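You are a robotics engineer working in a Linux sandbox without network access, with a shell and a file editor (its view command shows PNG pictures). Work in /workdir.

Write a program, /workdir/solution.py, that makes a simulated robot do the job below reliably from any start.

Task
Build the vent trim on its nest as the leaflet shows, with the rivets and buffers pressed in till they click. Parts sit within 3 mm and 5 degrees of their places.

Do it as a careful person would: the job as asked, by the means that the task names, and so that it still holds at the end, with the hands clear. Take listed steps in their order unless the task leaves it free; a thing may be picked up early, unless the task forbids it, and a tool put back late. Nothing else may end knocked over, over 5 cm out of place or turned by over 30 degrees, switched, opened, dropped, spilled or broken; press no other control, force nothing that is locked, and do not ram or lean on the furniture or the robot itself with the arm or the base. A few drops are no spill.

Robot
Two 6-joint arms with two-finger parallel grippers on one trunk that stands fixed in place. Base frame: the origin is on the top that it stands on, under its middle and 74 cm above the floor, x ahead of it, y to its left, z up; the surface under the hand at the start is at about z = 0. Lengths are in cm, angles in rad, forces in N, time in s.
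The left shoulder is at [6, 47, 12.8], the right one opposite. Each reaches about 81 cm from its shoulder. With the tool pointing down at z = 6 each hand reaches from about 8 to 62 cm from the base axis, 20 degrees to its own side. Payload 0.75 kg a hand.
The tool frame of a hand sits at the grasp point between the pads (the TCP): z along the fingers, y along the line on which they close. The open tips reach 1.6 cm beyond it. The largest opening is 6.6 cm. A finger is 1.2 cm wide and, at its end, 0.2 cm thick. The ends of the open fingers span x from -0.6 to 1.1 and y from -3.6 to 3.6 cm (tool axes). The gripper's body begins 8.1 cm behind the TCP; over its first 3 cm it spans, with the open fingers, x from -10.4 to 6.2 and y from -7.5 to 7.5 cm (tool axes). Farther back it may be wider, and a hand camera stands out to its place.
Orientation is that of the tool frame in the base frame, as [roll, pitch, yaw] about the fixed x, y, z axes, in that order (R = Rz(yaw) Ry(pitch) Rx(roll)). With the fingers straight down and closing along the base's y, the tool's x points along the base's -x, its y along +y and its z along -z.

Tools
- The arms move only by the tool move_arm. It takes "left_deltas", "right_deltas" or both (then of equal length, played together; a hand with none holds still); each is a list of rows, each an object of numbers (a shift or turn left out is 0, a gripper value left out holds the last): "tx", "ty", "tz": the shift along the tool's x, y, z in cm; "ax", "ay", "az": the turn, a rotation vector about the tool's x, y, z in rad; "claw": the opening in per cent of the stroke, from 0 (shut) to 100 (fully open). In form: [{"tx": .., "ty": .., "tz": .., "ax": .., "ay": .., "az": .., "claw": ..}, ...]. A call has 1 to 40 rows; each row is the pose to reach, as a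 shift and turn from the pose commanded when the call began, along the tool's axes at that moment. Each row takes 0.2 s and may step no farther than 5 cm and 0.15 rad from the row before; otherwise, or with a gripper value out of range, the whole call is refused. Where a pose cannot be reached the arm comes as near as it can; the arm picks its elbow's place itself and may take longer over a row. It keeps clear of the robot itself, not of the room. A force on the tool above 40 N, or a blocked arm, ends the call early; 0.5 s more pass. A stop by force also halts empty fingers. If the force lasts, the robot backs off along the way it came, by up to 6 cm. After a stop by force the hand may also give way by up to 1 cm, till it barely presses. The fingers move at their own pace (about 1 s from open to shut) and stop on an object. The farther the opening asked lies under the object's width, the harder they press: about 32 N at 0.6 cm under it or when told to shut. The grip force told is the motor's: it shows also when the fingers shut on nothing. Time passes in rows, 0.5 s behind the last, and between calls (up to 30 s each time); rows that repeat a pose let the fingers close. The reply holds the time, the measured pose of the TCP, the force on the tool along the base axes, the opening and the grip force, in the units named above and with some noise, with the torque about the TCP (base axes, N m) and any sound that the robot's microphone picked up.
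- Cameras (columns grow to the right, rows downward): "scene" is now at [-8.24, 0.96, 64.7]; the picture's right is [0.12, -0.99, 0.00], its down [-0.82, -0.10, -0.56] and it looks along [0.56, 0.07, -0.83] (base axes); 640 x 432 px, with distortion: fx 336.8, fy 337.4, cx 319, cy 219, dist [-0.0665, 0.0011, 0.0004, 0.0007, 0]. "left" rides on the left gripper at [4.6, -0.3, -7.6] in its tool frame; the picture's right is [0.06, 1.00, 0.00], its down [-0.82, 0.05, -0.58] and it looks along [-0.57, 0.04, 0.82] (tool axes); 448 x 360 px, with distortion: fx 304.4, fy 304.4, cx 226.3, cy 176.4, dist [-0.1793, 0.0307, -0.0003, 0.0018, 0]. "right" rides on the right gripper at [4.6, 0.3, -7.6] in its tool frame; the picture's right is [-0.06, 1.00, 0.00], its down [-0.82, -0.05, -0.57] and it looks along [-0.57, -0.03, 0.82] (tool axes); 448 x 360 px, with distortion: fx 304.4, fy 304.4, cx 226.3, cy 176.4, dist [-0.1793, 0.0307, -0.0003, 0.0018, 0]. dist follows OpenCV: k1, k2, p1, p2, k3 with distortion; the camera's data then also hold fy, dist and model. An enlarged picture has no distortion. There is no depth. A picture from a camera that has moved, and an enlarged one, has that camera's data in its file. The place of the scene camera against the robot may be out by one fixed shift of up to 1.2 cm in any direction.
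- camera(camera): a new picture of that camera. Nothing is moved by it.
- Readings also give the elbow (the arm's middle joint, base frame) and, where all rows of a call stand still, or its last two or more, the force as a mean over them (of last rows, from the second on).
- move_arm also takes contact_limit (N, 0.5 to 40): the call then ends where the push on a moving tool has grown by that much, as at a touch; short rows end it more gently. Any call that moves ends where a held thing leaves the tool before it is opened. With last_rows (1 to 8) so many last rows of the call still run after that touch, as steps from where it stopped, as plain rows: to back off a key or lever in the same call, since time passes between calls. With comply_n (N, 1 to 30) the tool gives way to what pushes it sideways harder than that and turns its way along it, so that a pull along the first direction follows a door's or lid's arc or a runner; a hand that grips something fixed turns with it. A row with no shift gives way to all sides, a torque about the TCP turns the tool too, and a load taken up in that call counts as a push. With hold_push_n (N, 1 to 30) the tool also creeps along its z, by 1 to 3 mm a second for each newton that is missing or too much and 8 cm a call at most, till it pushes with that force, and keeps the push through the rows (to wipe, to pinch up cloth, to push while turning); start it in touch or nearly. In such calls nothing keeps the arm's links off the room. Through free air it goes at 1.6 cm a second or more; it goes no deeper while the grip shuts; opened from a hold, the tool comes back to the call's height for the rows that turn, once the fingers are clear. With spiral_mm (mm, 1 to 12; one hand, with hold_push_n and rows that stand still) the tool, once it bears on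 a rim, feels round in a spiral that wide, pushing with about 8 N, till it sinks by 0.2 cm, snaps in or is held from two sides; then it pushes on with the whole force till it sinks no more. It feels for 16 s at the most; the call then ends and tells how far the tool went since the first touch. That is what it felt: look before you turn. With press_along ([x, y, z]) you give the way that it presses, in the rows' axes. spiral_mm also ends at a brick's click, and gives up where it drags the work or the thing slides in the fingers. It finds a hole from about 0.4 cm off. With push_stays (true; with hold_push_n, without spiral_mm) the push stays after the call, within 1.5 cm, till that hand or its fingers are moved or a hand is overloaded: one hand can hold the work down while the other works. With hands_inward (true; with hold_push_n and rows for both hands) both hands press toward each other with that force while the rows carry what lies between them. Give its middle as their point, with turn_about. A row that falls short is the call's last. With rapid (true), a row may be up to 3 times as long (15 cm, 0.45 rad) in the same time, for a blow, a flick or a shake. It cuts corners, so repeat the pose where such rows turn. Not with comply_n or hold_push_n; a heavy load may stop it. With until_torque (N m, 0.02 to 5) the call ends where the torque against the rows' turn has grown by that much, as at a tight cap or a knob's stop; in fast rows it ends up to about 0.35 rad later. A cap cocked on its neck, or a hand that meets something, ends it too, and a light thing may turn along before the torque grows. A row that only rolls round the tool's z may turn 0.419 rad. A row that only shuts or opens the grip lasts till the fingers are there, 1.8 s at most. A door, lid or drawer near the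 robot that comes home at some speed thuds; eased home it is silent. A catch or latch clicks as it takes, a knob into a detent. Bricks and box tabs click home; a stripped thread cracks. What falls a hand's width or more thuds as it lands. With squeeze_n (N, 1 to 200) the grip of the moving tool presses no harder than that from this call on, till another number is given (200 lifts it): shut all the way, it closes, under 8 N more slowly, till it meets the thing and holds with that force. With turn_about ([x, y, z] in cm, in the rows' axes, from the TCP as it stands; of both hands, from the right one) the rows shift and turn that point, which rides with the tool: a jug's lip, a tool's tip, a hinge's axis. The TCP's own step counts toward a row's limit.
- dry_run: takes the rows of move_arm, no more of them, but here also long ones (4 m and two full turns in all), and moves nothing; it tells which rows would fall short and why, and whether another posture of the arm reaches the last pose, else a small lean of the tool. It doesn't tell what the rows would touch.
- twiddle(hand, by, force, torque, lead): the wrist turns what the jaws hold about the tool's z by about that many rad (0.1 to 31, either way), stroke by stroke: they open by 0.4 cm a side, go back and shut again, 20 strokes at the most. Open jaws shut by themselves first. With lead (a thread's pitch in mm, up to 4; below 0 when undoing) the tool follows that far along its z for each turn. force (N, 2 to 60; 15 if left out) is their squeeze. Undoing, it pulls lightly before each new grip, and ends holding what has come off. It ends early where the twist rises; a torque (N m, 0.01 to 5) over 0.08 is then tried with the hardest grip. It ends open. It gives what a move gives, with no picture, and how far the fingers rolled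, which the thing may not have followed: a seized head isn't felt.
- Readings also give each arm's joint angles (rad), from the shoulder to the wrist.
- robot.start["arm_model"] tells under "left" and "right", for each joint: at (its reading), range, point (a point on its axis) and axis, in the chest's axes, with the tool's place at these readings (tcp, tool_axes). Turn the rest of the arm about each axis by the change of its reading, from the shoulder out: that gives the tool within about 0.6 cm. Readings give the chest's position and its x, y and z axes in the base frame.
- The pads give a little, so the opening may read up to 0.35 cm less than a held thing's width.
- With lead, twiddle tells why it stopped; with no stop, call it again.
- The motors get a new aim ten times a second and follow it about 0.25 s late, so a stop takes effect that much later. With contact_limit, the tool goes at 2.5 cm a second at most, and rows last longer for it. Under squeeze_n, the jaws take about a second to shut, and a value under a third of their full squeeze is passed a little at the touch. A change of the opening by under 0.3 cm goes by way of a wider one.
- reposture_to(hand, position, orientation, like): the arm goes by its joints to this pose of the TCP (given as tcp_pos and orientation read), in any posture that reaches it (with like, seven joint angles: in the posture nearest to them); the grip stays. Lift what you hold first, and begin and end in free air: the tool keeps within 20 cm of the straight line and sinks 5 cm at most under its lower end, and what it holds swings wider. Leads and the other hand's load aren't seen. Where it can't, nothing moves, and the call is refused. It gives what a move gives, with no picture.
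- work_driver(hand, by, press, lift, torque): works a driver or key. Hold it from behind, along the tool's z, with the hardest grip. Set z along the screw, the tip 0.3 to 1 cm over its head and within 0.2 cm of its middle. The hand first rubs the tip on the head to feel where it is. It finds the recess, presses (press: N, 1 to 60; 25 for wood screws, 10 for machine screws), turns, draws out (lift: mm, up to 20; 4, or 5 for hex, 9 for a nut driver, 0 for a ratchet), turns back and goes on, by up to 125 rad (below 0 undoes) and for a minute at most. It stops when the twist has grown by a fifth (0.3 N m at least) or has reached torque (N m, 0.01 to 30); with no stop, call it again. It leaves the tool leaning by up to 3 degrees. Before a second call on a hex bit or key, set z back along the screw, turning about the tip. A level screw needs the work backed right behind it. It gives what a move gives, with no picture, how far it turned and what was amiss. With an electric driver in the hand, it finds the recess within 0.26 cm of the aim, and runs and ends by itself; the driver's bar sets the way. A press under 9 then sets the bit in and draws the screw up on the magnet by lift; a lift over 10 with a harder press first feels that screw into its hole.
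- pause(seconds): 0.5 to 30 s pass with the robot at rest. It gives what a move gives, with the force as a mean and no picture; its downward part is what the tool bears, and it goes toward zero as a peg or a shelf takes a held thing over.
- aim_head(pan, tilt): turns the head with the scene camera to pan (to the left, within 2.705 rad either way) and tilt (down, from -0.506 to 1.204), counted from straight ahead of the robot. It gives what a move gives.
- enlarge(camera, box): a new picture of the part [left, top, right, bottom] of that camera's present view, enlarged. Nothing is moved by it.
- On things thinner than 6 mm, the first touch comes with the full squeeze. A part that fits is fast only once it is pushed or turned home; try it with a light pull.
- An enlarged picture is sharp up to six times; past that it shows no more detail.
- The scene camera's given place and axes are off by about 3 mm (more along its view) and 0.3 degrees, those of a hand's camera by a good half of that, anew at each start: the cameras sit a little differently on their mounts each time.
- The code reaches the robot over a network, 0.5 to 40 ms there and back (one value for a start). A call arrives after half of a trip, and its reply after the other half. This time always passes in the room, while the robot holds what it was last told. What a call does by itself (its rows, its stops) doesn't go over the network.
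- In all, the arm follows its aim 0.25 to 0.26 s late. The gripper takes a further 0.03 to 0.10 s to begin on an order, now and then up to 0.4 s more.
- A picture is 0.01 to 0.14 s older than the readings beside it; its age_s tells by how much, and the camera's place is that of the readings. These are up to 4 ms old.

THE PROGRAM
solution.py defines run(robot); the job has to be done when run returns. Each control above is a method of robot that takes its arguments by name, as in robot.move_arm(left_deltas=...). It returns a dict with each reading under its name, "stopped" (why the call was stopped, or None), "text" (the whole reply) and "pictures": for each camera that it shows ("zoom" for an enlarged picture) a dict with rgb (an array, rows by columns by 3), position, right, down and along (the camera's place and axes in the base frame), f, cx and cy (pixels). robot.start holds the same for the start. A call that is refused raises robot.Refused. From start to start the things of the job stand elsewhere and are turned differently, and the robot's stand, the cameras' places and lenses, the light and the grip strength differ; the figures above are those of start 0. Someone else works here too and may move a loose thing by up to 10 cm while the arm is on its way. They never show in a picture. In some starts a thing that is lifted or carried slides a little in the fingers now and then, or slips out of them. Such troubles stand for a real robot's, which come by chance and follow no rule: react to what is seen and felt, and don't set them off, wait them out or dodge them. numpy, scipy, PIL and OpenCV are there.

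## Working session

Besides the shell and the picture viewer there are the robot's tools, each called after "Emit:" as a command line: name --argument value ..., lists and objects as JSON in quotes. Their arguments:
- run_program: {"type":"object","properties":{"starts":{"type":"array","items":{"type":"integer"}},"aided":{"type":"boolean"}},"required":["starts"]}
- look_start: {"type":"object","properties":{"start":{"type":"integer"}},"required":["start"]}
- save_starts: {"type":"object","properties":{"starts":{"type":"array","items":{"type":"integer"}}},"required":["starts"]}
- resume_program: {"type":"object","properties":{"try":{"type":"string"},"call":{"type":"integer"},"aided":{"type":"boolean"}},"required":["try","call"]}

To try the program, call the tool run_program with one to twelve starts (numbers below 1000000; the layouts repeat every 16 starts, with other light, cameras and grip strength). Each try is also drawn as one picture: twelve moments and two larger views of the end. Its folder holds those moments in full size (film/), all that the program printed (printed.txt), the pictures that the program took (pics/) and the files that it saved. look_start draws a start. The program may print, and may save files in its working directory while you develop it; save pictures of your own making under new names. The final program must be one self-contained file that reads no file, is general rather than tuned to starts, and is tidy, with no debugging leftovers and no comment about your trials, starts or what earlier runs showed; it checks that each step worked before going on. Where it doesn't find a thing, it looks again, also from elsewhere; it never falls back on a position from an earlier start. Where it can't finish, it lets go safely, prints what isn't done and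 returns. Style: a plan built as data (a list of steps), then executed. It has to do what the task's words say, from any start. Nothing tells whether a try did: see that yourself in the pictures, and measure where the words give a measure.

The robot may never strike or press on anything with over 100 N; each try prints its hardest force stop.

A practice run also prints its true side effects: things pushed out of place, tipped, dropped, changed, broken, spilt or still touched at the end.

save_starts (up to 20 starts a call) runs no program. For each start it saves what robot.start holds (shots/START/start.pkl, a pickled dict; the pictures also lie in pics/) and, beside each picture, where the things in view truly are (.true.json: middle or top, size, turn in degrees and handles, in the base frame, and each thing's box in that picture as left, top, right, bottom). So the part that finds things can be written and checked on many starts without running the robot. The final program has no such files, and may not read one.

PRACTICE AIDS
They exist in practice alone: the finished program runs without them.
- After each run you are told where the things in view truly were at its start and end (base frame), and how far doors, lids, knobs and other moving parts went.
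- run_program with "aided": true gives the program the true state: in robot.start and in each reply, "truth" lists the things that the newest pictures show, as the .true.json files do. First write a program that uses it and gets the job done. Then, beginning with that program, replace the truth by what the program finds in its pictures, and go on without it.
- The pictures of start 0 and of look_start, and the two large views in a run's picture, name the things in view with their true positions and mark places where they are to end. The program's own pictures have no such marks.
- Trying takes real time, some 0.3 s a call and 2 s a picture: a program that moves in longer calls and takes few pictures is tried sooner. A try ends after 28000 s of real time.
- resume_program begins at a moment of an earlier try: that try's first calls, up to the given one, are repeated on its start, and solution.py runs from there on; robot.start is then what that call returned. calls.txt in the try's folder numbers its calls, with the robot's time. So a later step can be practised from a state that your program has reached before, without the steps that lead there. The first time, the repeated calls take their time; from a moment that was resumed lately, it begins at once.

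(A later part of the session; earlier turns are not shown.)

Emit:
run_program --starts '[1008,2001,3010,4003,5012,6005,7014,8007]'

```text
start 1008: the program ran to its end; ended at 1088 s after 775 calls; force stops 0; side effects: none; picture: runs/043_start1008/film.png
truly, at the start (base frame, cm): trim carrier middle [26.3, 42.0, 0.9], turned 85.0 degrees; red rim middle [55.7, 39.4, 0.6], turned 116.0 degrees; closing bar middle [16.7, 15.0, 0.6], turned -178.0 degrees; short vane middle [34.8, -36.9, 0.8], turned 5.0 degrees; long vane middle [57.1, -32.1, 0.8], turned 144.0 degrees; long vane middle [15.4, -24.3, 0.8], turned 123.0 degrees; short vane middle [14.0, -6.3, 0.8], turned 114.0 degrees; push rivet middle [24.5, -18.6, 0.5], turned 179.0 degrees; push rivet middle [34.3, -19.0, 0.5], turned -125.0 degrees; push rivet middle [27.8, -31.3, 0.5], turned -48.0 degrees; push rivet middle [31.0, -23.5, 0.5], turned 47.0 degrees; push rivet middle [45.2, -16.2, 0.5], turned 43.0 degrees; push rivet middle [22.5, 1.3, 0.5], turned 91.0 degrees; rubber buffer middle [20.5, -37.5, 1.2], turned 62.0 degrees; rubber buffer middle [32.4, -28.9, 1.2], turned -20.0 degrees; rivet holder middle [42.0, -29.0, 0.8], turned -90.0 degrees
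truly, at the end (base frame, cm): trim carrier middle [37.2, 1.0, 2.1], turned -90.0 degrees; red rim middle [35.9, 1.0, 3.0], turned -90.0 degrees; closing bar middle [40.9, 1.0, 3.0], turned -90.0 degrees; short vane middle [36.4, -5.0, 2.5], turned 90.0 degrees; long vane middle [35.9, -1.0, 2.5], turned 90.0 degrees; long vane middle [35.9, 3.0, 2.5], turned -90.0 degrees; short vane middle [36.4, 7.0, 2.5], turned -90.0 degrees; push rivet middle [30.8, -3.0, 2.8], turned 94.0 degrees; push rivet middle [40.4, -9.3, 2.8], turned -160.0 degrees; push rivet middle [41.0, -3.0, 2.8], turned -154.0 degrees; push rivet middle [40.4, 11.3, 2.8], turned -169.0 degrees; push rivet middle [41.0, 5.0, 2.8], turned -148.0 degrees; push rivet middle [30.8, 5.0, 2.8], turned -27.0 degrees; rubber buffer middle [43.6, 7.0, 2.5], turned -33.0 degrees; rubber buffer middle [43.6, -5.0, 2.5], turned 25.0 degrees; rivet holder middle [42.0, -29.0, 0.8], turned -90.0 degrees

start 2001: the program ran to its end; ended at 1063 s after 765 calls; force stops 0; side effects: none; picture: runs/043_start2001/film.png
truly, at the start (base frame, cm): trim carrier middle [25.5, 36.6, 0.9], turned 112.0 degrees; red rim middle [50.7, 27.8, 0.6], turned -108.0 degrees; closing bar middle [16.9, 10.4, 0.6], turned 37.0 degrees; short vane middle [12.0, -2.8, 0.8], turned 172.0 degrees; long vane middle [52.1, -42.6, 0.8], turned -96.0 degrees; long vane middle [11.6, -23.6, 0.8], turned 102.0 degrees; short vane middle [7.4, -30.5, 0.8], turned 105.0 degrees; push rivet middle [25.9, -20.5, 0.5], turned -84.0 degrees; push rivet middle [22.9, -12.1, 0.5], turned -162.0 degrees; push rivet middle [32.4, -25.0, 0.5], turned -166.0 degrees; push rivet middle [42.6, -21.7, 0.5], turned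 175.0 degrees; push rivet middle [51.2, 8.1, 0.5], turned -154.0 degrees; push rivet middle [30.9, -33.4, 0.5], turned 134.0 degrees; rubber buffer middle [31.4, -38.3, 1.2], turned -82.0 degrees; rubber buffer middle [37.4, -40.5, 1.2], turned -30.0 degrees; leaflet middle [66.0, -8.4, 13.3], turned -96.0 degrees
truly, at the end (base frame, cm): trim carrier middle [37.2, 1.0, 2.1], turned -90.0 degrees; red rim middle [35.9, 1.0, 3.0], turned -90.0 degrees; closing bar middle [41.0, 1.0, 3.0], turned -90.0 degrees; short vane middle [36.4, 7.0, 2.5], turned -90.0 degrees; long vane middle [35.9, -1.0, 2.5], turned -90.0 degrees; long vane middle [35.9, 3.0, 2.5], turned -90.0 degrees; short vane middle [36.4, -5.1, 2.5], turned -90.0 degrees; push rivet middle [41.0, 5.0, 2.8], turned -169.0 degrees; push rivet middle [30.8, 5.0, 2.8], turned 94.0 degrees; push rivet middle [40.4, -9.3, 2.8], turned -177.0 degrees; push rivet middle [41.0, -3.0, 2.8], turned -168.0 degrees; push rivet middle [40.4, 11.3, 2.8], turned 5.0 degrees; push rivet middle [30.8, -3.0, 2.8], turned -155.0 degrees; rubber buffer middle [43.6, 6.9, 2.5], turned 25.0 degrees; rubber buffer middle [43.6, -5.1, 2.5], turned 42.0 degrees; rivet holder middle [46.4, -25.3, 0.8], turned -106.0 degrees

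start 3010: the program ran to its end; ended at 1098 s after 795 calls; force stops 0; side effects: none; picture: runs/043_start3010/film.png
truly, at the start (base frame, cm): trim carrier middle [16.4, 26.0, 0.9], turned 28.0 degrees; red rim middle [41.4, 49.6, 0.6], turned -99.0 degrees; closing bar middle [11.1, 0.2, 0.6], turned -92.0 degrees; short vane middle [21.4, -14.1, 0.8], turned -108.0 degrees; long vane middle [25.9, -31.7, 0.8], turned 89.0 degrees; long vane middle [50.3, -35.5, 0.8], turned 30.0 degrees; short vane middle [22.4, -40.5, 0.8], turned 121.0 degrees; push rivet middle [23.5, -24.3, 0.5], turned 169.0 degrees; push rivet middle [45.6, -17.9, 0.5], turned -168.0 degrees; push rivet middle [13.0, -25.8, 0.5], turned -34.0 degrees; push rivet middle [47.0, -27.5, 0.5], turned -108.0 degrees; push rivet middle [46.9, -2.3, 0.5], turned 6.0 degrees; push rivet middle [36.5, -37.2, 0.5], turned -71.0 degrees; rubber buffer middle [42.9, -5.2, 1.2], turned -137.0 degrees; rubber buffer middle [38.8, -13.6, 0.7], turned 179.0 degrees; rivet holder middle [37.0, -24.0, 0.8], turned -90.0 degrees
truly, at the end (base frame, cm): trim carrier middle [32.2, 6.0, 2.1], turned -90.0 degrees; red rim middle [30.9, 6.0, 3.0], turned -90.0 degrees; closing bar middle [36.0, 6.0, 3.0], turned -90.0 degrees; short vane middle [31.4, 12.0, 2.5], turned -89.0 degrees; long vane middle [30.9, 8.0, 2.5], turned -90.0 degrees; long vane middle [30.9, 4.0, 2.5], turned 90.0 degrees; short vane middle [31.4, 0.0, 2.5], turned -90.0 degrees; push rivet middle [35.4, -4.3, 2.8], turned -176.0 degrees; push rivet middle [25.8, 10.0, 2.8], turned 133.0 degrees; push rivet middle [36.0, 10.0, 2.8], turned -137.0 degrees; push rivet middle [25.8, 2.0, 2.8], turned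 84.0 degrees; push rivet middle [35.4, 16.3, 2.8], turned 160.0 degrees; push rivet middle [36.0, 2.0, 2.8], turned -177.0 degrees; rubber buffer middle [38.6, 0.0, 2.5], turned -119.0 degrees; rubber buffer middle [38.6, 12.0, 2.5], turned 4.0 degrees; rivet holder middle [37.0, -24.0, 0.8], turned -90.0 degrees

start 4003: the program ran to its end; ended at 1053 s after 751 calls; force stops 0; side effects: none; picture: runs/043_start4003/film.png
truly, at the start (base frame, cm): trim carrier middle [26.7, 42.3, 0.9], turned -75.0 degrees; red rim middle [52.5, 33.8, 0.6], turned -115.0 degrees; closing bar middle [21.1, 7.8, 0.6], turned -94.0 degrees; short vane middle [29.3, -23.8, 0.8], turned -156.0 degrees; long vane middle [27.8, -37.4, 0.8], turned 44.0 degrees; long vane middle [51.1, 1.5, 0.8], turned -12.0 degrees; short vane middle [39.1, -48.1, 0.8], turned -117.0 degrees; push rivet middle [9.7, -23.2, 0.5], turned 156.0 degrees; push rivet middle [56.9, -31.8, 0.5], turned -112.0 degrees; push rivet middle [27.2, -16.5, 0.5], turned -113.0 degrees; push rivet middle [9.9, -18.0, 0.5], turned 136.0 degrees; push rivet middle [38.1, -21.6, 0.5], turned -37.0 degrees; push rivet middle [20.3, -10.8, 0.5], turned 30.0 degrees; rubber buffer middle [11.7, -11.9, 1.2], turned -167.0 degrees; rubber buffer middle [17.7, -17.5, 1.2], turned -158.0 degrees; rivet holder middle [41.7, -28.2, 0.8], turned -103.0 degrees
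truly, at the end (base frame, cm): trim carrier middle [37.2, 1.0, 2.1], turned -90.0 degrees; red rim middle [35.9, 1.0, 3.0], turned -90.0 degrees; closing bar middle [41.0, 1.0, 3.0], turned 90.0 degrees; short vane middle [36.4, 7.1, 2.5], turned -90.0 degrees; long vane middle [35.9, 3.1, 2.5], turned -90.0 degrees; long vane middle [35.9, -1.0, 2.5], turned -90.0 degrees; short vane middle [36.4, -4.9, 2.5], turned 90.0 degrees; push rivet middle [30.8, -3.0, 2.8], turned -177.0 degrees; push rivet middle [41.0, 5.0, 2.8], turned -177.0 degrees; push rivet middle [40.4, 11.3, 2.8], turned 170.0 degrees; push rivet middle [40.4, -9.3, 2.8], turned -155.0 degrees; push rivet middle [41.0, -3.0, 2.8], turned -132.0 degrees; push rivet middle [30.8, 5.0, 2.8], turned 106.0 degrees; rubber buffer middle [43.6, -5.0, 2.5], turned 35.0 degrees; rubber buffer middle [43.6, 7.0, 2.5], turned -68.0 degrees; rivet holder middle [41.9, -28.1, 0.8], turned -103.0 degrees

start 5012: the program ran to its end; ended at 1103 s after 773 calls; force stops 0; side effects: none; picture: runs/043_start5012/film.png
truly, at the start (base frame, cm): trim carrier middle [17.0, 28.2, 0.9], turned 161.0 degrees; red rim middle [43.5, 44.7, 0.6], turned 108.0 degrees; closing bar middle [18.0, -9.1, 0.6], turned -76.0 degrees; short vane middle [26.6, -32.5, 0.8], turned -96.0 degrees; long vane middle [13.2, -29.5, 0.8], turned 77.0 degrees; long vane middle [32.7, -49.0, 0.8], turned 68.0 degrees; short vane middle [61.0, -30.7, 0.8], turned -164.0 degrees; push rivet middle [29.7, -21.0, 0.5], turned -81.0 degrees; push rivet middle [18.0, -36.4, 0.5], turned -65.0 degrees; push rivet middle [17.1, -21.2, 0.5], turned 11.0 degrees; push rivet middle [34.6, -26.1, 0.5], turned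 168.0 degrees; push rivet middle [48.6, -10.1, 0.5], turned -2.0 degrees; push rivet middle [49.6, 8.2, 0.5], turned 70.0 degrees; rubber buffer middle [49.9, -15.2, 1.2], turned -33.0 degrees; rubber buffer middle [53.7, -20.2, 1.2], turned -13.0 degrees; rivet holder middle [42.0, -29.0, 0.8], turned -90.0 degrees
truly, at the end (base frame, cm): trim carrier middle [37.2, 1.0, 2.1], turned -90.0 degrees; red rim middle [35.9, 1.0, 3.0], turned -90.0 degrees; closing bar middle [41.0, 1.0, 3.0], turned 90.0 degrees; short vane middle [36.4, 7.0, 2.5], turned 90.0 degrees; long vane middle [35.9, -1.0, 2.5], turned -90.0 degrees; long vane middle [35.9, 3.0, 2.5], turned -90.0 degrees; short vane middle [36.4, -5.0, 2.5], turned 90.0 degrees; push rivet middle [30.8, 5.0, 2.8], turned 94.0 degrees; push rivet middle [41.0, -3.0, 2.8], turned -154.0 degrees; push rivet middle [40.4, 11.3, 2.8], turned -168.0 degrees; push rivet middle [40.4, -9.3, 2.8], turned -153.0 degrees; push rivet middle [30.8, -3.0, 2.8], turned 79.0 degrees; push rivet middle [41.0, 5.0, 2.8], turned 0.0 degrees; rubber buffer middle [43.6, -5.0, 2.5], turned -122.0 degrees; rubber buffer middle [43.6, 7.0, 2.5], turned 53.0 degrees; rivet holder middle [42.0, -29.0, 0.8], turned -90.0 degrees
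long vane in a middle pocket: the long vane is not where it should be

start 6005: the program ran to its end; ended at 1146 s after 811 calls; force stops 0; side effects: none; picture: runs/043_start6005/film.png
truly, at the start (base frame, cm): trim carrier middle [25.7, 35.9, 0.9], turned -85.0 degrees; red rim middle [48.5, 38.2, 0.6], turned -173.0 degrees; closing bar middle [12.8, -3.7, 0.6], turned -63.0 degrees; short vane middle [13.4, 8.9, 0.8], turned -112.0 degrees; long vane middle [60.1, -25.5, 0.8], turned -140.0 degrees; long vane middle [27.7, -21.8, 0.8], turned -83.0 degrees; short vane middle [31.1, -43.8, 0.8], turned -112.0 degrees; push rivet middle [32.8, -29.5, 0.5], turned -73.0 degrees; push rivet middle [23.6, -11.3, 0.5], turned -136.0 degrees; push rivet middle [15.8, -21.7, 0.5], turned 103.0 degrees; push rivet middle [18.9, -15.8, 0.5], turned -42.0 degrees; push rivet middle [48.9, -38.9, 0.5], turned 28.0 degrees; push rivet middle [48.6, -9.1, 0.5], turned -33.0 degrees; rubber buffer middle [50.7, 1.1, 0.8], turned -132.0 degrees; rubber buffer middle [29.2, -33.4, 1.2], turned 46.0 degrees; rivet holder middle [42.0, -29.0, 0.8], turned -90.0 degrees
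truly, at the end (base frame, cm): trim carrier middle [37.2, 1.0, 2.1], turned -90.0 degrees; red rim middle [35.8, 0.9, 3.0], turned -90.0 degrees; closing bar middle [40.9, 1.0, 3.0], turned -90.0 degrees; short vane middle [36.4, 7.0, 2.5], turned 90.0 degrees; long vane middle [35.9, -1.0, 2.5], turned 90.0 degrees; long vane middle [35.8, 2.9, 2.5], turned 90.0 degrees; short vane middle [36.4, -5.0, 2.5], turned 90.0 degrees; push rivet middle [41.0, -3.0, 2.8], turned -178.0 degrees; push rivet middle [30.8, -3.0, 2.8], turned 95.0 degrees; push rivet middle [40.4, -9.3, 2.8], turned -175.0 degrees; push rivet middle [41.0, 5.0, 2.8], turned -177.0 degrees; push rivet middle [30.8, 5.0, 2.8], turned 115.0 degrees; push rivet middle [40.4, 11.3, 2.8], turned 160.0 degrees; rubber buffer middle [43.6, 7.0, 2.5], turned -70.0 degrees; rubber buffer middle [43.6, -5.0, 2.5], turned 111.0 degrees; rivet holder middle [42.0, -29.0, 0.8], turned -90.0 degrees
carrier on the nest's pins: the carrier is not where it should be
carrier on the nest's pins: the carrier sits badly in the fingers

start 7014: the program ran to its end; ended at 1064 s after 759 calls; force stops 0; side effects: none; picture: runs/043_start7014/film.png
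truly, at the start (base frame, cm): trim carrier middle [25.0, 41.3, 0.9], turned -99.0 degrees; red rim middle [51.4, 41.8, 0.6], turned 12.0 degrees; closing bar middle [20.3, 15.0, 0.6], turned -87.0 degrees; short vane middle [5.9, -10.3, 0.8], turned -105.0 degrees; long vane middle [25.7, -39.8, 0.8], turned 116.0 degrees; long vane middle [8.5, -28.8, 0.8], turned 41.0 degrees; short vane middle [60.4, -32.9, 0.8], turned -9.0 degrees; push rivet middle [48.4, -2.5, 0.5], turned -138.0 degrees; push rivet middle [27.0, -17.4, 0.5], turned 84.0 degrees; push rivet middle [53.8, -33.3, 0.5], turned -85.0 degrees; push rivet middle [21.2, -27.0, 0.5], turned -128.0 degrees; push rivet middle [49.9, -40.9, 0.5], turned 128.0 degrees; push rivet middle [49.4, -18.7, 0.5], turned -148.0 degrees; rubber buffer middle [22.3, -3.6, 1.2], turned 141.0 degrees; rubber buffer middle [22.2, -20.1, 1.2], turned 110.0 degrees; rivet holder middle [42.0, -29.0, 0.8], turned -90.0 degrees
truly, at the end (base frame, cm): trim carrier middle [37.2, 1.0, 2.1], turned -90.0 degrees; red rim middle [35.8, 0.9, 3.0], turned -90.0 degrees; closing bar middle [41.0, 1.0, 3.0], turned 90.0 degrees; short vane middle [36.3, 7.0, 2.5], turned -90.0 degrees; long vane middle [35.8, -1.0, 2.5], turned -90.0 degrees; long vane middle [35.9, 3.0, 2.5], turned 90.0 degrees; short vane middle [36.4, -5.0, 2.5], turned -90.0 degrees; push rivet middle [41.0, -3.0, 2.8], turned -152.0 degrees; push rivet middle [40.4, -9.3, 2.8], turned -148.0 degrees; push rivet middle [41.0, 5.0, 2.8], turned 94.0 degrees; push rivet middle [30.8, 5.0, 2.8], turned 94.0 degrees; push rivet middle [30.8, -3.0, 2.8], turned 116.0 degrees; push rivet middle [40.4, 11.3, 2.8], turned 164.0 degrees; rubber buffer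 middle [43.6, 7.0, 2.5], turned 174.0 degrees; rubber buffer middle [43.6, -5.0, 2.5], turned -36.0 degrees; rivet holder middle [42.0, -29.0, 0.8], turned -90.0 degrees
long vane in a middle pocket: the long vane is not where it should be

start 8007: the program ran to its end; ended at 1138 s after 818 calls; force stops 0; side effects: none; picture: runs/043_start8007/film.png
truly, at the start (base frame, cm): trim carrier middle [11.9, 24.7, 0.9], turned 76.0 degrees; red rim middle [50.9, 51.3, 0.6], turned -97.0 degrees; closing bar middle [49.9, 9.7, 0.6], turned 74.0 degrees; short vane middle [9.5, -6.1, 0.8], turned 173.0 degrees; long vane middle [28.2, -32.1, 0.8], turned 118.0 degrees; long vane middle [28.4, -20.0, 0.8], turned -39.0 degrees; short vane middle [12.1, 4.3, 0.8], turned -84.0 degrees; push rivet middle [36.6, -36.0, 0.5], turned -13.0 degrees; push rivet middle [11.5, -27.0, 0.5], turned 76.0 degrees; push rivet middle [67.2, -21.8, 0.5], turned -109.0 degrees; push rivet middle [46.0, -38.3, 0.5], turned -87.0 degrees; push rivet middle [52.6, -12.8, 0.5], turned -168.0 degrees; push rivet middle [14.0, -12.8, 0.5], turned -156.0 degrees; rubber buffer middle [53.5, -1.7, 1.2], turned -176.0 degrees; rubber buffer middle [53.8, -33.0, 1.2], turned -49.0 degrees; rivet holder middle [42.0, -19.0, 0.8], turned -90.0 degrees
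truly, at the end (base frame, cm): trim carrier middle [37.2, 11.0, 2.1], turned -90.0 degrees; red rim middle [35.9, 11.0, 3.0], turned -90.0 degrees; closing bar middle [41.0, 11.0, 3.0], turned 90.0 degrees; short vane middle [36.3, 5.0, 2.5], turned -90.0 degrees; long vane middle [35.8, 8.9, 2.5], turned -90.0 degrees; long vane middle [35.8, 13.0, 2.5], turned -90.0 degrees; short vane middle [36.3, 17.0, 2.5], turned -90.0 degrees; push rivet middle [30.8, 7.0, 2.8], turned -176.0 degrees; push rivet middle [30.8, 15.0, 2.8], turned -161.0 degrees; push rivet middle [41.0, 15.0, 2.8], turned 158.0 degrees; push rivet middle [40.4, 21.3, 2.8], turned 14.0 degrees; push rivet middle [41.0, 7.0, 2.8], turned 164.0 degrees; push rivet middle [40.4, 0.7, 2.8], turned 178.0 degrees; rubber buffer middle [43.6, 17.0, 2.5], turned 131.0 degrees; rubber buffer middle [43.6, 5.0, 2.5], turned 19.0 degrees; rivet holder middle [42.0, -19.0, 0.8], turned -90.0 degrees
```

```bash
cd /workdir; md5sum solution.py dev/final_043.py; wc -l solution.py; ls
```

```text
dd2e965ea44c6df5fb61f776a2cf720b  solution.py
dd2e965ea44c6df5fb61f776a2cf720b  dev/final_043.py
2149 solution.py
dev
pics
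runs
shots
solution.py
start0
```

Emit:
run_program --starts '[1016,2009,3018,4011,5020,6013,7022,8015]'

```text
start 1016: the program ran to its end; ended at 1087 s after 794 calls; force stops 0; side effects: none; picture: runs/044_start1016/film.png
truly, at the start (base frame, cm): trim carrier middle [15.9, 30.0, 0.9], turned -166.0 degrees; red rim middle [41.6, 19.4, 0.6], turned -100.0 degrees; closing bar middle [23.7, -14.0, 0.6], turned -101.0 degrees; short vane middle [46.0, -25.3, 0.8], turned 80.0 degrees; long vane middle [23.3, -53.0, 0.8], turned 75.0 degrees; long vane middle [8.7, -21.9, 0.8], turned -87.0 degrees; short vane middle [15.0, -5.1, 0.8], turned -143.0 degrees; push rivet middle [53.6, -41.4, 0.5], turned -19.0 degrees; push rivet middle [35.4, -28.7, 0.5], turned 21.0 degrees; push rivet middle [25.0, -32.3, 0.5], turned -116.0 degrees; push rivet middle [33.1, -47.5, 0.5], turned -39.0 degrees; push rivet middle [49.6, -17.0, 0.5], turned 127.0 degrees; push rivet middle [23.2, -39.3, 0.5], turned -5.0 degrees; rubber buffer middle [44.1, -57.7, 1.2], turned -84.0 degrees; rubber buffer middle [39.3, -53.7, 0.7], turned 173.0 degrees; rivet holder middle [43.6, -39.6, 0.8], turned -92.0 degrees
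truly, at the end (base frame, cm): trim carrier middle [37.2, -9.0, 2.1], turned -90.0 degrees; red rim middle [35.9, -9.0, 3.0], turned -90.0 degrees; closing bar middle [41.0, -9.0, 3.0], turned 90.0 degrees; short vane middle [36.4, -15.0, 2.5], turned -90.0 degrees; long vane middle [35.9, -11.0, 2.5], turned -90.0 degrees; long vane middle [35.9, -7.0, 2.5], turned 90.0 degrees; short vane middle [36.4, -3.0, 2.5], turned -90.0 degrees; push rivet middle [40.4, -19.3, 2.8], turned -152.0 degrees; push rivet middle [30.8, -13.0, 2.8], turned 97.0 degrees; push rivet middle [30.8, -5.0, 2.8], turned 91.0 degrees; push rivet middle [40.4, 1.3, 2.8], turned 100.0 degrees; push rivet middle [41.0, -13.0, 2.8], turned -174.0 degrees; push rivet middle [41.0, -5.0, 2.8], turned -153.0 degrees; rubber buffer middle [43.6, -15.0, 2.5], turned 108.0 degrees; rubber buffer middle [43.6, -3.0, 2.5], turned 176.0 degrees; rivet holder middle [43.6, -39.6, 0.8], turned -92.0 degrees

start 2009: the program ran to its end; ended at 1055 s after 771 calls; force stops 0; side effects: none; picture: runs/044_start2009/film.png
truly, at the start (base frame, cm): trim carrier middle [22.5, 30.0, 0.9], turned -95.0 degrees; red rim middle [45.1, 34.0, 0.6], turned 86.0 degrees; closing bar middle [9.3, -12.4, 0.6], turned 166.0 degrees; short vane middle [55.2, -34.4, 0.8], turned 47.0 degrees; long vane middle [40.1, -50.9, 0.8], turned 96.0 degrees; long vane middle [13.4, -28.6, 0.8], turned -100.0 degrees; short vane middle [26.7, -29.5, 0.8], turned -56.0 degrees; push rivet middle [32.0, -39.8, 0.5], turned -143.0 degrees; push rivet middle [24.1, -36.2, 0.5], turned 31.0 degrees; push rivet middle [35.3, -33.7, 0.5], turned 114.0 degrees; push rivet middle [30.1, -22.7, 0.5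], turned 155.0 degrees; push rivet middle [25.1, -5.6, 0.5], turned 48.0 degrees; push rivet middle [47.4, -15.2, 0.5], turned 66.0 degrees; rubber buffer middle [18.2, -38.5, 1.2], turned 132.0 degrees; rubber buffer middle [22.9, -15.1, 1.2], turned 101.0 degrees; rivet holder middle [42.0, -34.0, 0.8], turned -90.0 degrees
truly, at the end (base frame, cm): trim carrier middle [37.2, -4.0, 2.1], turned -90.0 degrees; red rim middle [35.9, -4.0, 3.0], turned -90.0 degrees; closing bar middle [41.0, -4.0, 3.0], turned -90.0 degrees; short vane middle [36.4, -10.0, 2.5], turned 90.0 degrees; long vane middle [35.9, -2.0, 2.5], turned -90.0 degrees; long vane middle [35.9, -6.0, 2.5], turned -90.0 degrees; short vane middle [36.4, 2.0, 2.5], turned 90.0 degrees; push rivet middle [30.8, 0.0, 2.8], turned 89.0 degrees; push rivet middle [30.8, -8.0, 2.8], turned 104.0 degrees; push rivet middle [41.0, -8.0, 2.8], turned -160.0 degrees; push rivet middle [40.4, -14.3, 2.8], turned -176.0 degrees; push rivet middle [41.0, 0.0, 2.8], turned -154.0 degrees; push rivet middle [40.4, 6.3, 2.8], turned 101.0 degrees; rubber buffer middle [43.6, 2.0, 2.5], turned -135.0 degrees; rubber buffer middle [43.6, -10.0, 2.5], turned 130.0 degrees; rivet holder middle [42.0, -34.0, 0.8], turned -90.0 degrees

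start 3018: the program ran to its end; ended at 1050 s after 762 calls; force stops 0; side effects: none; picture: runs/044_start3018/film.png
truly, at the start (base frame, cm): trim carrier middle [18.7, 31.1, 0.9], turned -5.0 degrees; red rim middle [45.1, 36.1, 0.6], turned -81.0 degrees; closing bar middle [13.8, 6.3, 0.6], turned -45.0 degrees; short vane middle [33.6, -37.2, 0.8], turned 175.0 degrees; long vane middle [50.5, -45.4, 0.8], turned 124.0 degrees; long vane middle [30.9, -24.3, 0.8], turned -115.0 degrees; short vane middle [26.1, -44.6, 0.8], turned 63.0 degrees; push rivet middle [60.0, -23.8, 0.5], turned -107.0 degrees; push rivet middle [28.8, -33.1, 0.5], turned -127.0 degrees; push rivet middle [43.8, -16.0, 0.5], turned 115.0 degrees; push rivet middle [50.3, -6.3, 0.5], turned -144.0 degrees; push rivet middle [18.8, -15.0, 0.5], turned -37.0 degrees; push rivet middle [29.7, -18.4, 0.5], turned 114.0 degrees; rubber buffer middle [51.6, 0.7, 0.7], turned -93.0 degrees; rubber buffer middle [60.6, -27.5, 1.2], turned 142.0 degrees; rivet holder middle [42.0, -29.0, 0.8], turned -90.0 degrees
truly, at the end (base frame, cm): trim carrier middle [37.2, 1.0, 2.1], turned -90.0 degrees; red rim middle [35.9, 1.0, 3.0], turned -90.0 degrees; closing bar middle [40.9, 0.9, 3.0], turned 90.0 degrees; short vane middle [36.3, 6.9, 2.5], turned -90.0 degrees; long vane middle [35.9, -1.0, 2.5], turned -90.0 degrees; long vane middle [35.8, 3.0, 2.5], turned 90.0 degrees; short vane middle [36.4, -5.0, 2.5], turned -90.0 degrees; push rivet middle [30.8, -3.0, 2.8], turned -167.0 degrees; push rivet middle [30.8, 5.0, 2.8], turned 94.0 degrees; push rivet middle [40.4, 11.3, 2.8], turned -154.0 degrees; push rivet middle [41.0, -3.0, 2.8], turned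 -153.0 degrees; push rivet middle [41.0, 5.0, 2.8], turned -177.0 degrees; push rivet middle [40.4, -9.3, 2.8], turned -154.0 degrees; rubber buffer middle [43.6, 7.0, 2.5], turned -93.0 degrees; rubber buffer middle [43.6, -5.0, 2.5], turned 96.0 degrees; rivet holder middle [42.0, -29.0, 0.8], turned -90.0 degrees

start 4011: the program ran to its end; ended at 1163 s after 814 calls; force stops 0; side effects: none; picture: runs/044_start4011/film.png
truly, at the start (base frame, cm): trim carrier middle [25.1, 37.0, 0.9], turned 115.0 degrees; red rim middle [47.4, 39.5, 0.6], turned 96.0 degrees; closing bar middle [19.0, 10.1, 0.6], turned -111.0 degrees; short vane middle [33.5, -23.1, 0.8], turned 180.0 degrees; long vane middle [27.1, -39.7, 0.8], turned 141.0 degrees; long vane middle [26.2, -23.0, 0.8], turned -47.0 degrees; short vane middle [17.5, -7.3, 0.8], turned -24.0 degrees; push rivet middle [13.7, -17.1, 0.5], turned -50.0 degrees; push rivet middle [8.7, -30.2, 0.5], turned 97.0 degrees; push rivet middle [49.2, -16.6, 0.5], turned 49.0 degrees; push rivet middle [44.0, -19.0, 0.5], turned -84.0 degrees; push rivet middle [23.4, -9.1, 0.5], turned -2.0 degrees; push rivet middle [50.2, -22.1, 0.5], turned 10.0 degrees; rubber buffer middle [32.6, -30.6, 1.2], turned -7.0 degrees; rubber buffer middle [39.7, -41.3, 1.2], turned -77.0 degrees; rivet holder middle [42.0, -29.0, 0.8], turned -90.0 degrees
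truly, at the end (base frame, cm): trim carrier middle [37.2, 1.0, 2.1], turned -90.0 degrees; red rim middle [35.9, 1.0, 3.0], turned -90.0 degrees; closing bar middle [40.9, 1.0, 3.0], turned 90.0 degrees; short vane middle [36.4, -5.1, 2.5], turned -90.0 degrees; long vane middle [35.9, -1.0, 2.5], turned -90.0 degrees; long vane middle [35.9, 3.0, 2.5], turned 90.0 degrees; short vane middle [36.4, 7.0, 2.5], turned 90.0 degrees; push rivet middle [30.8, 5.0, 2.8], turned 120.0 degrees; push rivet middle [30.8, -3.0, 2.8], turned -177.0 degrees; push rivet middle [41.0, 5.0, 2.8], turned -152.0 degrees; push rivet middle [41.0, -3.0, 2.8], turned -133.0 degrees; push rivet middle [40.4, 11.3, 2.8], turned 168.0 degrees; push rivet middle [40.4, -9.3, 2.8], turned -168.0 degrees; rubber buffer middle [43.6, 7.0, 2.5], turned 49.0 degrees; rubber buffer middle [43.6, -5.0, 2.5], turned -6.0 degrees; rivet holder middle [42.0, -29.0, 0.8], turned -90.0 degrees
buffer in a tab: the buffer is not where it should be

start 5020: the program ran to its end; ended at 1113 s after 793 calls; force stops 0; side effects: none; picture: runs/044_start5020/film.png
truly, at the start (base frame, cm): trim carrier middle [24.7, 38.8, 0.9], turned 70.0 degrees; red rim middle [46.0, 38.4, 0.6], turned -86.0 degrees; closing bar middle [15.0, -16.8, 0.6], turned -102.0 degrees; short vane middle [7.0, -31.5, 0.8], turned -7.0 degrees; long vane middle [36.8, -45.2, 0.8], turned 34.0 degrees; long vane middle [22.9, -17.8, 0.8], turned 5.0 degrees; short vane middle [28.4, -18.7, 0.8], turned 23.0 degrees; push rivet middle [23.2, -4.9, 0.5], turned 58.0 degrees; push rivet middle [60.0, -26.2, 0.5], turned 111.0 degrees; push rivet middle [60.0, -31.4, 0.5], turned -145.0 degrees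; push rivet middle [49.7, 13.3, 0.5], turned -114.0 degrees; push rivet middle [48.5, -17.2, 0.5], turned -100.0 degrees; rubber buffer middle [67.2, -33.1, 1.2], turned 137.0 degrees; rubber buffer middle [34.1, -32.9, 1.2], turned 158.0 degrees; leaflet middle [62.6, 0.7, 13.3], turned -92.0 degrees; rivet holder middle [42.0, -29.0, 0.8], turned -90.0 degrees
truly, at the end (base frame, cm): trim carrier middle [37.2, 1.0, 2.1], turned -90.0 degrees; red rim middle [35.8, 0.9, 3.0], turned -90.0 degrees; closing bar middle [40.9, 1.0, 3.0], turned 90.0 degrees; short vane middle [36.4, -5.0, 2.5], turned 90.0 degrees; long vane middle [35.9, -1.0, 2.5], turned -90.0 degrees; long vane middle [35.8, 2.9, 2.5], turned 90.0 degrees; short vane middle [36.4, 7.0, 2.5], turned 90.0 degrees; push rivet middle [40.4, -9.3, 2.8], turned -150.0 degrees; push rivet middle [41.0, -3.0, 2.8], turned -155.0 degrees; push rivet middle [40.4, 11.3, 2.8], turned -14.0 degrees; push rivet middle [41.0, 5.0, 2.8], turned 177.0 degrees; push rivet middle [30.8, 5.0, 2.8], turned 70.0 degrees; push rivet middle [30.8, -3.0, 2.8], turned -156.0 degrees; rubber buffer middle [43.6, 7.0, 2.5], turned 176.0 degrees; rubber buffer middle [43.6, -5.0, 2.5], turned -139.0 degrees; rivet holder middle [42.0, -29.0, 0.8], turned -90.0 degrees
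carrier on the nest's pins: the carrier is not where it should be

start 6013: the program ran to its end; ended at 1026 s after 751 calls; force stops 0; side effects: none; picture: runs/044_start6013/film.png
truly, at the start (base frame, cm): trim carrier middle [12.8, 20.5, 0.9], turned 21.0 degrees; red rim middle [58.5, 21.5, 0.6], turned -15.0 degrees; closing bar middle [16.0, -3.7, 0.6], turned -172.0 degrees; short vane middle [15.5, -14.6, 0.8], turned 95.0 degrees; long vane middle [32.1, -39.8, 0.8], turned -34.0 degrees; long vane middle [31.3, -51.9, 0.8], turned 77.0 degrees; short vane middle [51.4, -53.3, 0.8], turned 19.0 degrees; push rivet middle [23.2, -20.8, 0.5], turned 21.0 degrees; push rivet middle [13.7, -22.7, 0.5], turned 100.0 degrees; push rivet middle [20.4, -32.8, 0.5], turned -152.0 degrees; push rivet middle [33.9, -58.2, 0.5], turned -135.0 degrees; push rivet middle [24.5, -29.2, 0.5], turned 94.0 degrees; rubber buffer middle [29.8, -30.4, 1.2], turned -8.0 degrees; rubber buffer middle [25.5, -43.6, 1.2], turned 65.0 degrees; rivet holder middle [42.0, -39.0, 0.8], turned -90.0 degrees
truly, at the end (base frame, cm): trim carrier middle [37.2, -9.0, 2.1], turned -90.0 degrees; red rim middle [35.9, -9.0, 3.0], turned -90.0 degrees; closing bar middle [41.0, -9.1, 3.0], turned -90.0 degrees; short vane middle [36.3, -15.1, 2.5], turned 90.0 degrees; long vane middle [35.9, -7.0, 2.5], turned 90.0 degrees; long vane middle [35.9, -11.1, 2.5], turned -90.0 degrees; short vane middle [36.4, -3.0, 2.5], turned 90.0 degrees; push rivet middle [40.4, 1.3, 2.8], turned -164.0 degrees; push rivet middle [30.8, -13.0, 2.8], turned -176.0 degrees; push rivet middle [30.8, -5.0, 2.8], turned 78.0 degrees; push rivet middle [41.0, -5.0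, 2.8], turned -164.0 degrees; push rivet middle [41.0, -13.0, 2.8], turned 168.0 degrees; push rivet middle [40.4, -19.3, 2.8], turned -167.0 degrees; rubber buffer middle [43.6, -15.0, 2.5], turned -158.0 degrees; rubber buffer middle [43.6, -3.0, 2.5], turned -22.0 degrees; rivet holder middle [42.0, -39.0, 0.8], turned -90.0 degrees

start 7022: the program ran to its end; ended at 1317 s after 884 calls; force stops 0; side effects: none; picture: runs/044_start7022/film.png
truly, at the start (base frame, cm): trim carrier middle [5.0, 24.8, 0.9], turned 160.0 degrees; red rim middle [57.9, 29.7, 0.6], turned -85.0 degrees; closing bar middle [13.9, -1.6, 0.6], turned -89.0 degrees; short vane middle [48.5, -12.2, 0.8], turned 0.0 degrees; long vane middle [47.1, -37.0, 0.8], turned -167.0 degrees; long vane middle [4.2, -16.4, 0.8], turned -110.0 degrees; short vane middle [23.8, -46.9, 0.8], turned 35.0 degrees; push rivet middle [14.8, -21.0, 0.5], turned 157.0 degrees; push rivet middle [40.6, -52.7, 0.5], turned -96.0 degrees; push rivet middle [15.3, -38.6, 0.5], turned 78.0 degrees; push rivet middle [21.3, -33.2, 0.5], turned -168.0 degrees; push rivet middle [32.7, -21.7, 1.4], turned 34.0 degrees; push rivet middle [44.4, -4.9, 0.5], turned 144.0 degrees; rubber buffer middle [59.4, -42.6, 1.2], turned 112.0 degrees; rubber buffer middle [34.6, -47.5, 1.2], turned 97.0 degrees; rivet holder middle [37.0, -34.0, 0.8], turned -90.0 degrees
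truly, at the end (base frame, cm): trim carrier middle [32.2, -4.0, 2.1], turned -90.0 degrees; red rim middle [30.9, -4.1, 3.0], turned -90.0 degrees; closing bar middle [36.0, -4.0, 3.0], turned -90.0 degrees; short vane middle [31.4, 2.0, 2.5], turned -90.0 degrees; long vane middle [30.9, -6.0, 2.5], turned 90.0 degrees; long vane middle [30.9, -2.0, 2.5], turned -90.0 degrees; short vane middle [31.4, -10.0, 2.5], turned -90.0 degrees; push rivet middle [35.4, -14.3, 2.8], turned -150.0 degrees; push rivet middle [25.8, 0.0, 2.8], turned 93.0 degrees; push rivet middle [36.0, 0.0, 2.8], turned -154.0 degrees; push rivet middle [25.8, -8.0, 2.8], turned 77.0 degrees; push rivet middle [36.0, -8.0, 2.8], turned 49.0 degrees; push rivet middle [35.4, 6.3, 2.8], turned -28.0 degrees; rubber buffer middle [38.6, 2.0, 2.5], turned 66.0 degrees; rubber buffer middle [38.6, -10.0, 2.5], turned 173.0 degrees; rivet holder middle [37.0, -34.0, 0.8], turned -90.0 degrees
long vane in a middle pocket: the long vane is not where it should be
long vane in a middle pocket: the fingers have not got the long vane
long vane in a middle pocket: the fingers have not got the long vane
long vane in a middle pocket: the long vane is not where it should be
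long vane in a middle pocket: the long vane is not where it should be

start 8015: the program ran to its end; ended at 1021 s after 755 calls; force stops 0; side effects: none; picture: runs/044_start8015/film.png
truly, at the start (base frame, cm): trim carrier middle [17.0, 19.6, 0.9], turned 76.0 degrees; red rim middle [41.2, 23.5, 0.6], turned -99.0 degrees; closing bar middle [15.5, -9.8, 0.6], turned -23.0 degrees; short vane middle [51.1, -13.8, 0.8], turned -175.0 degrees; long vane middle [60.4, -42.4, 0.8], turned 82.0 degrees; long vane middle [46.9, -59.4, 0.8], turned -70.0 degrees; short vane middle [26.2, -28.1, 0.8], turned 63.0 degrees; push rivet middle [27.1, -2.1, 1.1], turned -54.0 degrees; push rivet middle [36.9, -52.9, 0.5], turned 39.0 degrees; push rivet middle [31.1, -42.3, 0.5], turned 133.0 degrees; push rivet middle [9.5, -23.3, 0.5], turned 65.0 degrees; push rivet middle [33.8, -28.6, 0.5], turned 76.0 degrees; push rivet middle [19.3, -56.7, 0.5], turned 126.0 degrees; rubber buffer middle [11.9, -31.1, 1.2], turned -83.0 degrees; rubber buffer middle [52.0, -48.6, 1.2], turned -166.0 degrees; rivet holder middle [42.0, -39.0, 0.8], turned -90.0 degrees
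truly, at the end (base frame, cm): trim carrier middle [37.2, -9.0, 2.1], turned -90.0 degrees; red rim middle [35.9, -9.1, 3.0], turned -90.0 degrees; closing bar middle [41.0, -9.0, 3.0], turned 90.0 degrees; short vane middle [36.4, -15.0, 2.5], turned 90.0 degrees; long vane middle [35.9, -11.0, 2.5], turned 90.0 degrees; long vane middle [35.9, -7.0, 2.5], turned 90.0 degrees; short vane middle [36.4, -3.0, 2.5], turned -90.0 degrees; push rivet middle [40.4, -19.3, 2.8], turned 57.0 degrees; push rivet middle [40.4, 1.3, 2.8], turned 79.0 degrees; push rivet middle [30.8, -13.0, 2.8], turned 85.0 degrees; push rivet middle [41.0, -5.0, 2.8], turned -155.0 degrees; push rivet middle [30.8, -5.0, 2.8], turned 101.0 degrees; push rivet middle [41.0, -13.0, 2.8], turned -170.0 degrees; rubber buffer middle [43.6, -3.0, 2.5], turned 109.0 degrees; rubber buffer middle [43.6, -15.0, 2.5], turned -110.0 degrees; rivet holder middle [42.0, -39.0, 0.8], turned -90.0 degrees
buffer in a tab: the buffer is not where it should be
```

View /workdir/runs/044_start7022/film.png

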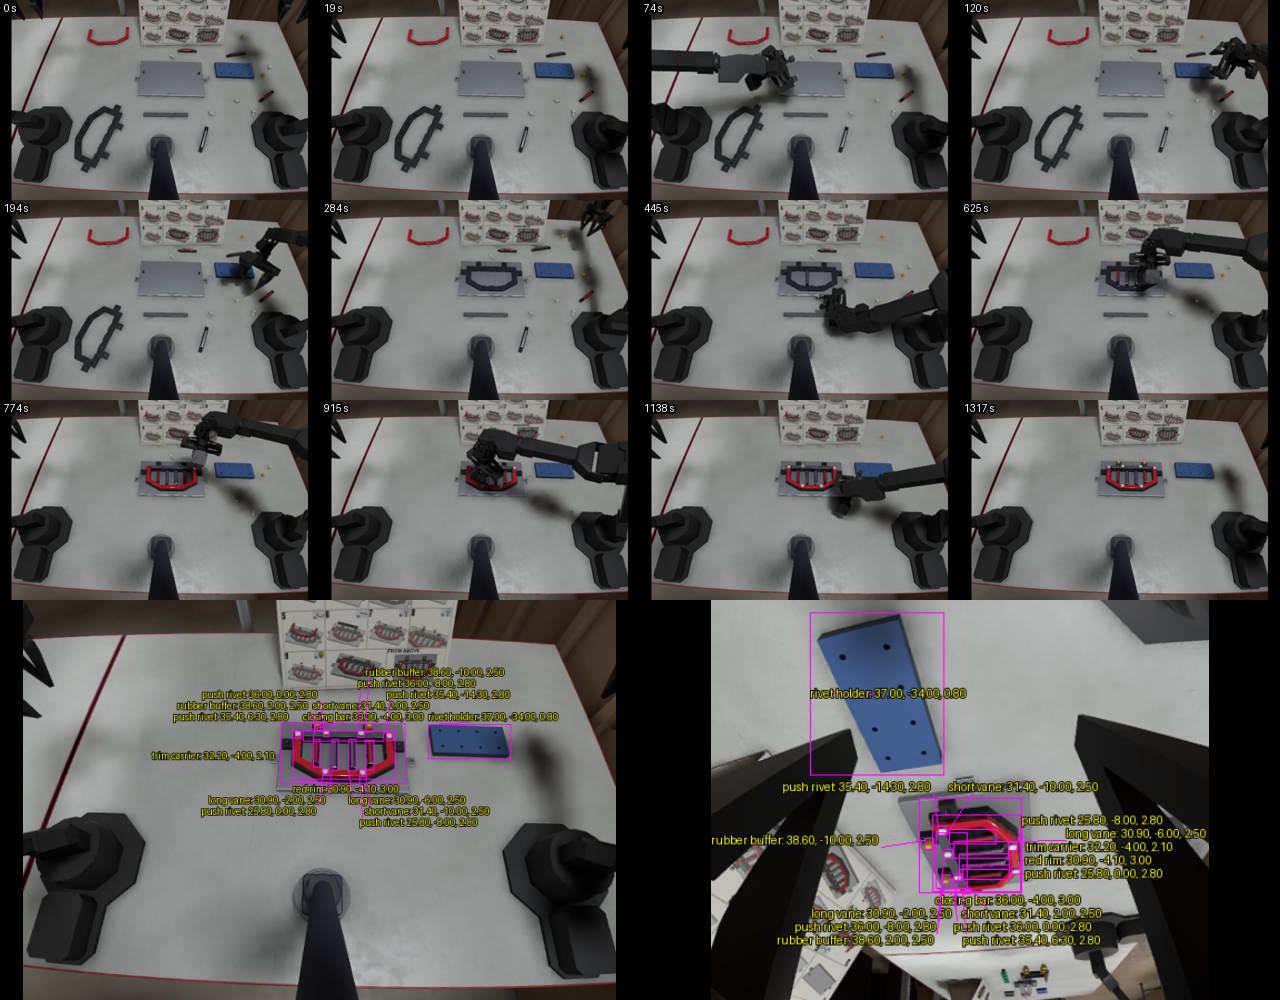

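```bash
cd /workdir; ls runs/044_start7022; ls runs/044_start7022/pics | wc -l; head -c 1500 runs/044_start7022/calls.txt; echo; for d in runs/043_* runs/044_*; do echo "$d: clicks $(grep -ci click $d/calls.txt) thud $(grep -ci thud $d/calls.txt) left $(grep -ciE 'left the|slip' $d/calls.txt)"; cat $d/printed.txt; done
```

```text
calls.txt
film
film.png
pics
printed.txt
solution.py
858
1 0.1 s camera
2 1.3 s enlarge
3 3.4 s reposture_to
4 7.2 s move_arm
5 7.9 s reposture_to
6 11.7 s move_arm
7 11.7 s enlarge
8 11.9 s camera
9 15.3 s camera
10 15.9 s enlarge
11 17.0 s camera
12 18.1 s enlarge
13 19.5 s camera
14 20.3 s enlarge
15 21.2 s enlarge
16 21.2 s enlarge
17 21.3 s enlarge
18 21.3 s enlarge
19 21.3 s enlarge
20 21.4 s enlarge
21 21.4 s enlarge
22 21.4 s enlarge
23 21.4 s enlarge
24 23.3 s enlarge
25 24.7 s enlarge
26 27.8 s enlarge
27 31.5 s enlarge
28 33.3 s enlarge
29 35.2 s enlarge
30 39.3 s reposture_to
31 44.3 s move_arm
32 44.3 s camera
33 45.0 s reposture_to
34 49.4 s move_arm
35 49.4 s camera
36 50.1 s reposture_to
37 54.1 s move_arm
38 54.1 s camera
39 54.8 s reposture_to
40 59.0 s move_arm
41 59.0 s camera
42 59.7 s reposture_to
43 68.3 s move_arm
44 69.4 s move_arm
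45 69.5 s camera
46 70.2 s reposture_to
47 73.9 s move_arm
48 74.0 s camera
49 74.7 s reposture_to
50 78.7 s move_arm
51 78.7 s camera
52 83.5 s reposture_to
53 87.6 s move_arm
54 88.5 s reposture_to
55 94.5 s move_arm
56 94.5 s camera
57 95.2 s reposture_to
58 99.0 s move_arm
59 99.0 s camera
60 99.7 s reposture_to
61 104.2 s move_arm
62 104.3 s camera
63 105.0 s reposture_to
64 110.1 s move_arm
65 110.2 s camera
66 110.9 s reposture_to
67 114.6 s move_arm
68 114.7 s camera
69 115.4 s reposture_to
70 120.3 s move_arm
71 120.3 s camera
72 121.1 s reposture_to
73 124.4 s move_arm
74 124.5 s camera
75 129.9 s reposture_to
76 137.9 s move_arm
77 137.9 s enlarge
78 138.0 s enlarge
79
runs/043_start1008: clicks 0 thud 0 left 0
runs/043_start2001: clicks 0 thud 0 left 0
runs/043_start3010: clicks 0 thud 0 left 0
runs/043_start4003: clicks 0 thud 0 left 0
runs/043_start5012: clicks 0 thud 0 left 0
long vane in a middle pocket: the long vane is not where it should be
runs/043_start6005: clicks 0 thud 0 left 0
carrier on the nest's pins: the carrier is not where it should be
carrier on the nest's pins: the carrier sits badly in the fingers
runs/043_start7014: clicks 0 thud 0 left 0
long vane in a middle pocket: the long vane is not where it should be
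runs/043_start8007: clicks 0 thud 0 left 0
runs/044_start1016: clicks 0 thud 0 left 0
runs/044_start2009: clicks 0 thud 0 left 0
runs/044_start3018: clicks 0 thud 0 left 0
runs/044_start4011: clicks 0 thud 0 left 0
buffer in a tab: the buffer is not where it should be
runs/044_start5020: clicks 0 thud 0 left 0
carrier on the nest's pins: the carrier is not where it should be
runs/044_start6013: clicks 0 thud 0 left 0
runs/044_start7022: clicks 0 thud 0 left 0
long vane in a middle pocket: the long vane is not where it should be
long vane in a middle pocket: the fingers have not got the long vane
long vane in a middle pocket: the fingers have not got the long vane
long vane in a middle pocket: the long vane is not where it should be
long vane in a middle pocket: the long vane is not where it should be
runs/044_start8015: clicks 0 thud 0 left 0
buffer in a tab: the buffer is not where it should be
```

```bash
cd /workdir; grep -n "not where it should be\|have not got\|sits badly" solution.py; echo; for n in $(grep -n "not where it should be" solution.py | cut -d: -f1); do sed -n "$((n-32)),$((n+6))p" solution.py; echo -------; done
```

```text
1823:        raise Trouble(f"the {body.kind.name} is not where it should be")
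1869:        raise Trouble(f"the fingers have not got the {body.kind.name}")
1885:        raise Trouble(f"the {arm.held.kind.name} sits badly in the fingers")

                putting += ((1.5 * again + self.seating[:, None]).min((0, 2)) + detour / 200 + extra)[:, None]
                totals = (putting + taking.min(1)[:, None]).min((0, 2))
                best = np.argsort(totals)[:min(keep, np.isfinite(totals).sum())]
                spots, putting = spots[best], putting[:, best]
        return [self.move(grip, taking, putting[:, i], spot @ laid) for i, spot in enumerate(spots)]


def plan_move(cell, bodies, seat):
    """The best move that brings one of the parts to the seat, or nearer to it."""
    planners = [Planner(cell, body, seat) for body in bodies]
    moves = [planner.direct() for planner in planners]
    for rank, grip in enumerate(bodies[0].kind.grips):
        if min(move.cost for move in moves) > 4:
            moves += [move for planner in planners for move in planner.staged(grip, 0.5 + 0.4 * rank)]
    best = min(moves, key=lambda move: move.cost)
    if not np.isfinite(best.cost):
        cell.failures += [body.centre() for body in bodies]
        raise Trouble(f"no hand can bring the {best.body.kind.name} to its place")
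    return best


# ------------------------------------------------------------------ handling parts

GRIPPED = [0.08, 0.08, 0.05, 0.1, 0.1, 0.1]         # how a part moves as the fingers shut or open on it
SLIPPED = [0.3, 0.02, 0.3, 0.1, 0.5, 0.1]           # how it may slip between them


def confirm(cell, body, cameras, leeway, beside=None):
    """Looks for a body where it should be, and gives it up for lost if it is not there."""
    support = cell.track(body, cameras, leeway, beside)
    if support is not None and support < SEEN:
        cell.forget(body)
        raise Trouble(f"the {body.kind.name} is not where it should be")


def all_cameras(arm):
    return [arm.side, "scene", arm.cell.other(arm).side]


-------
```

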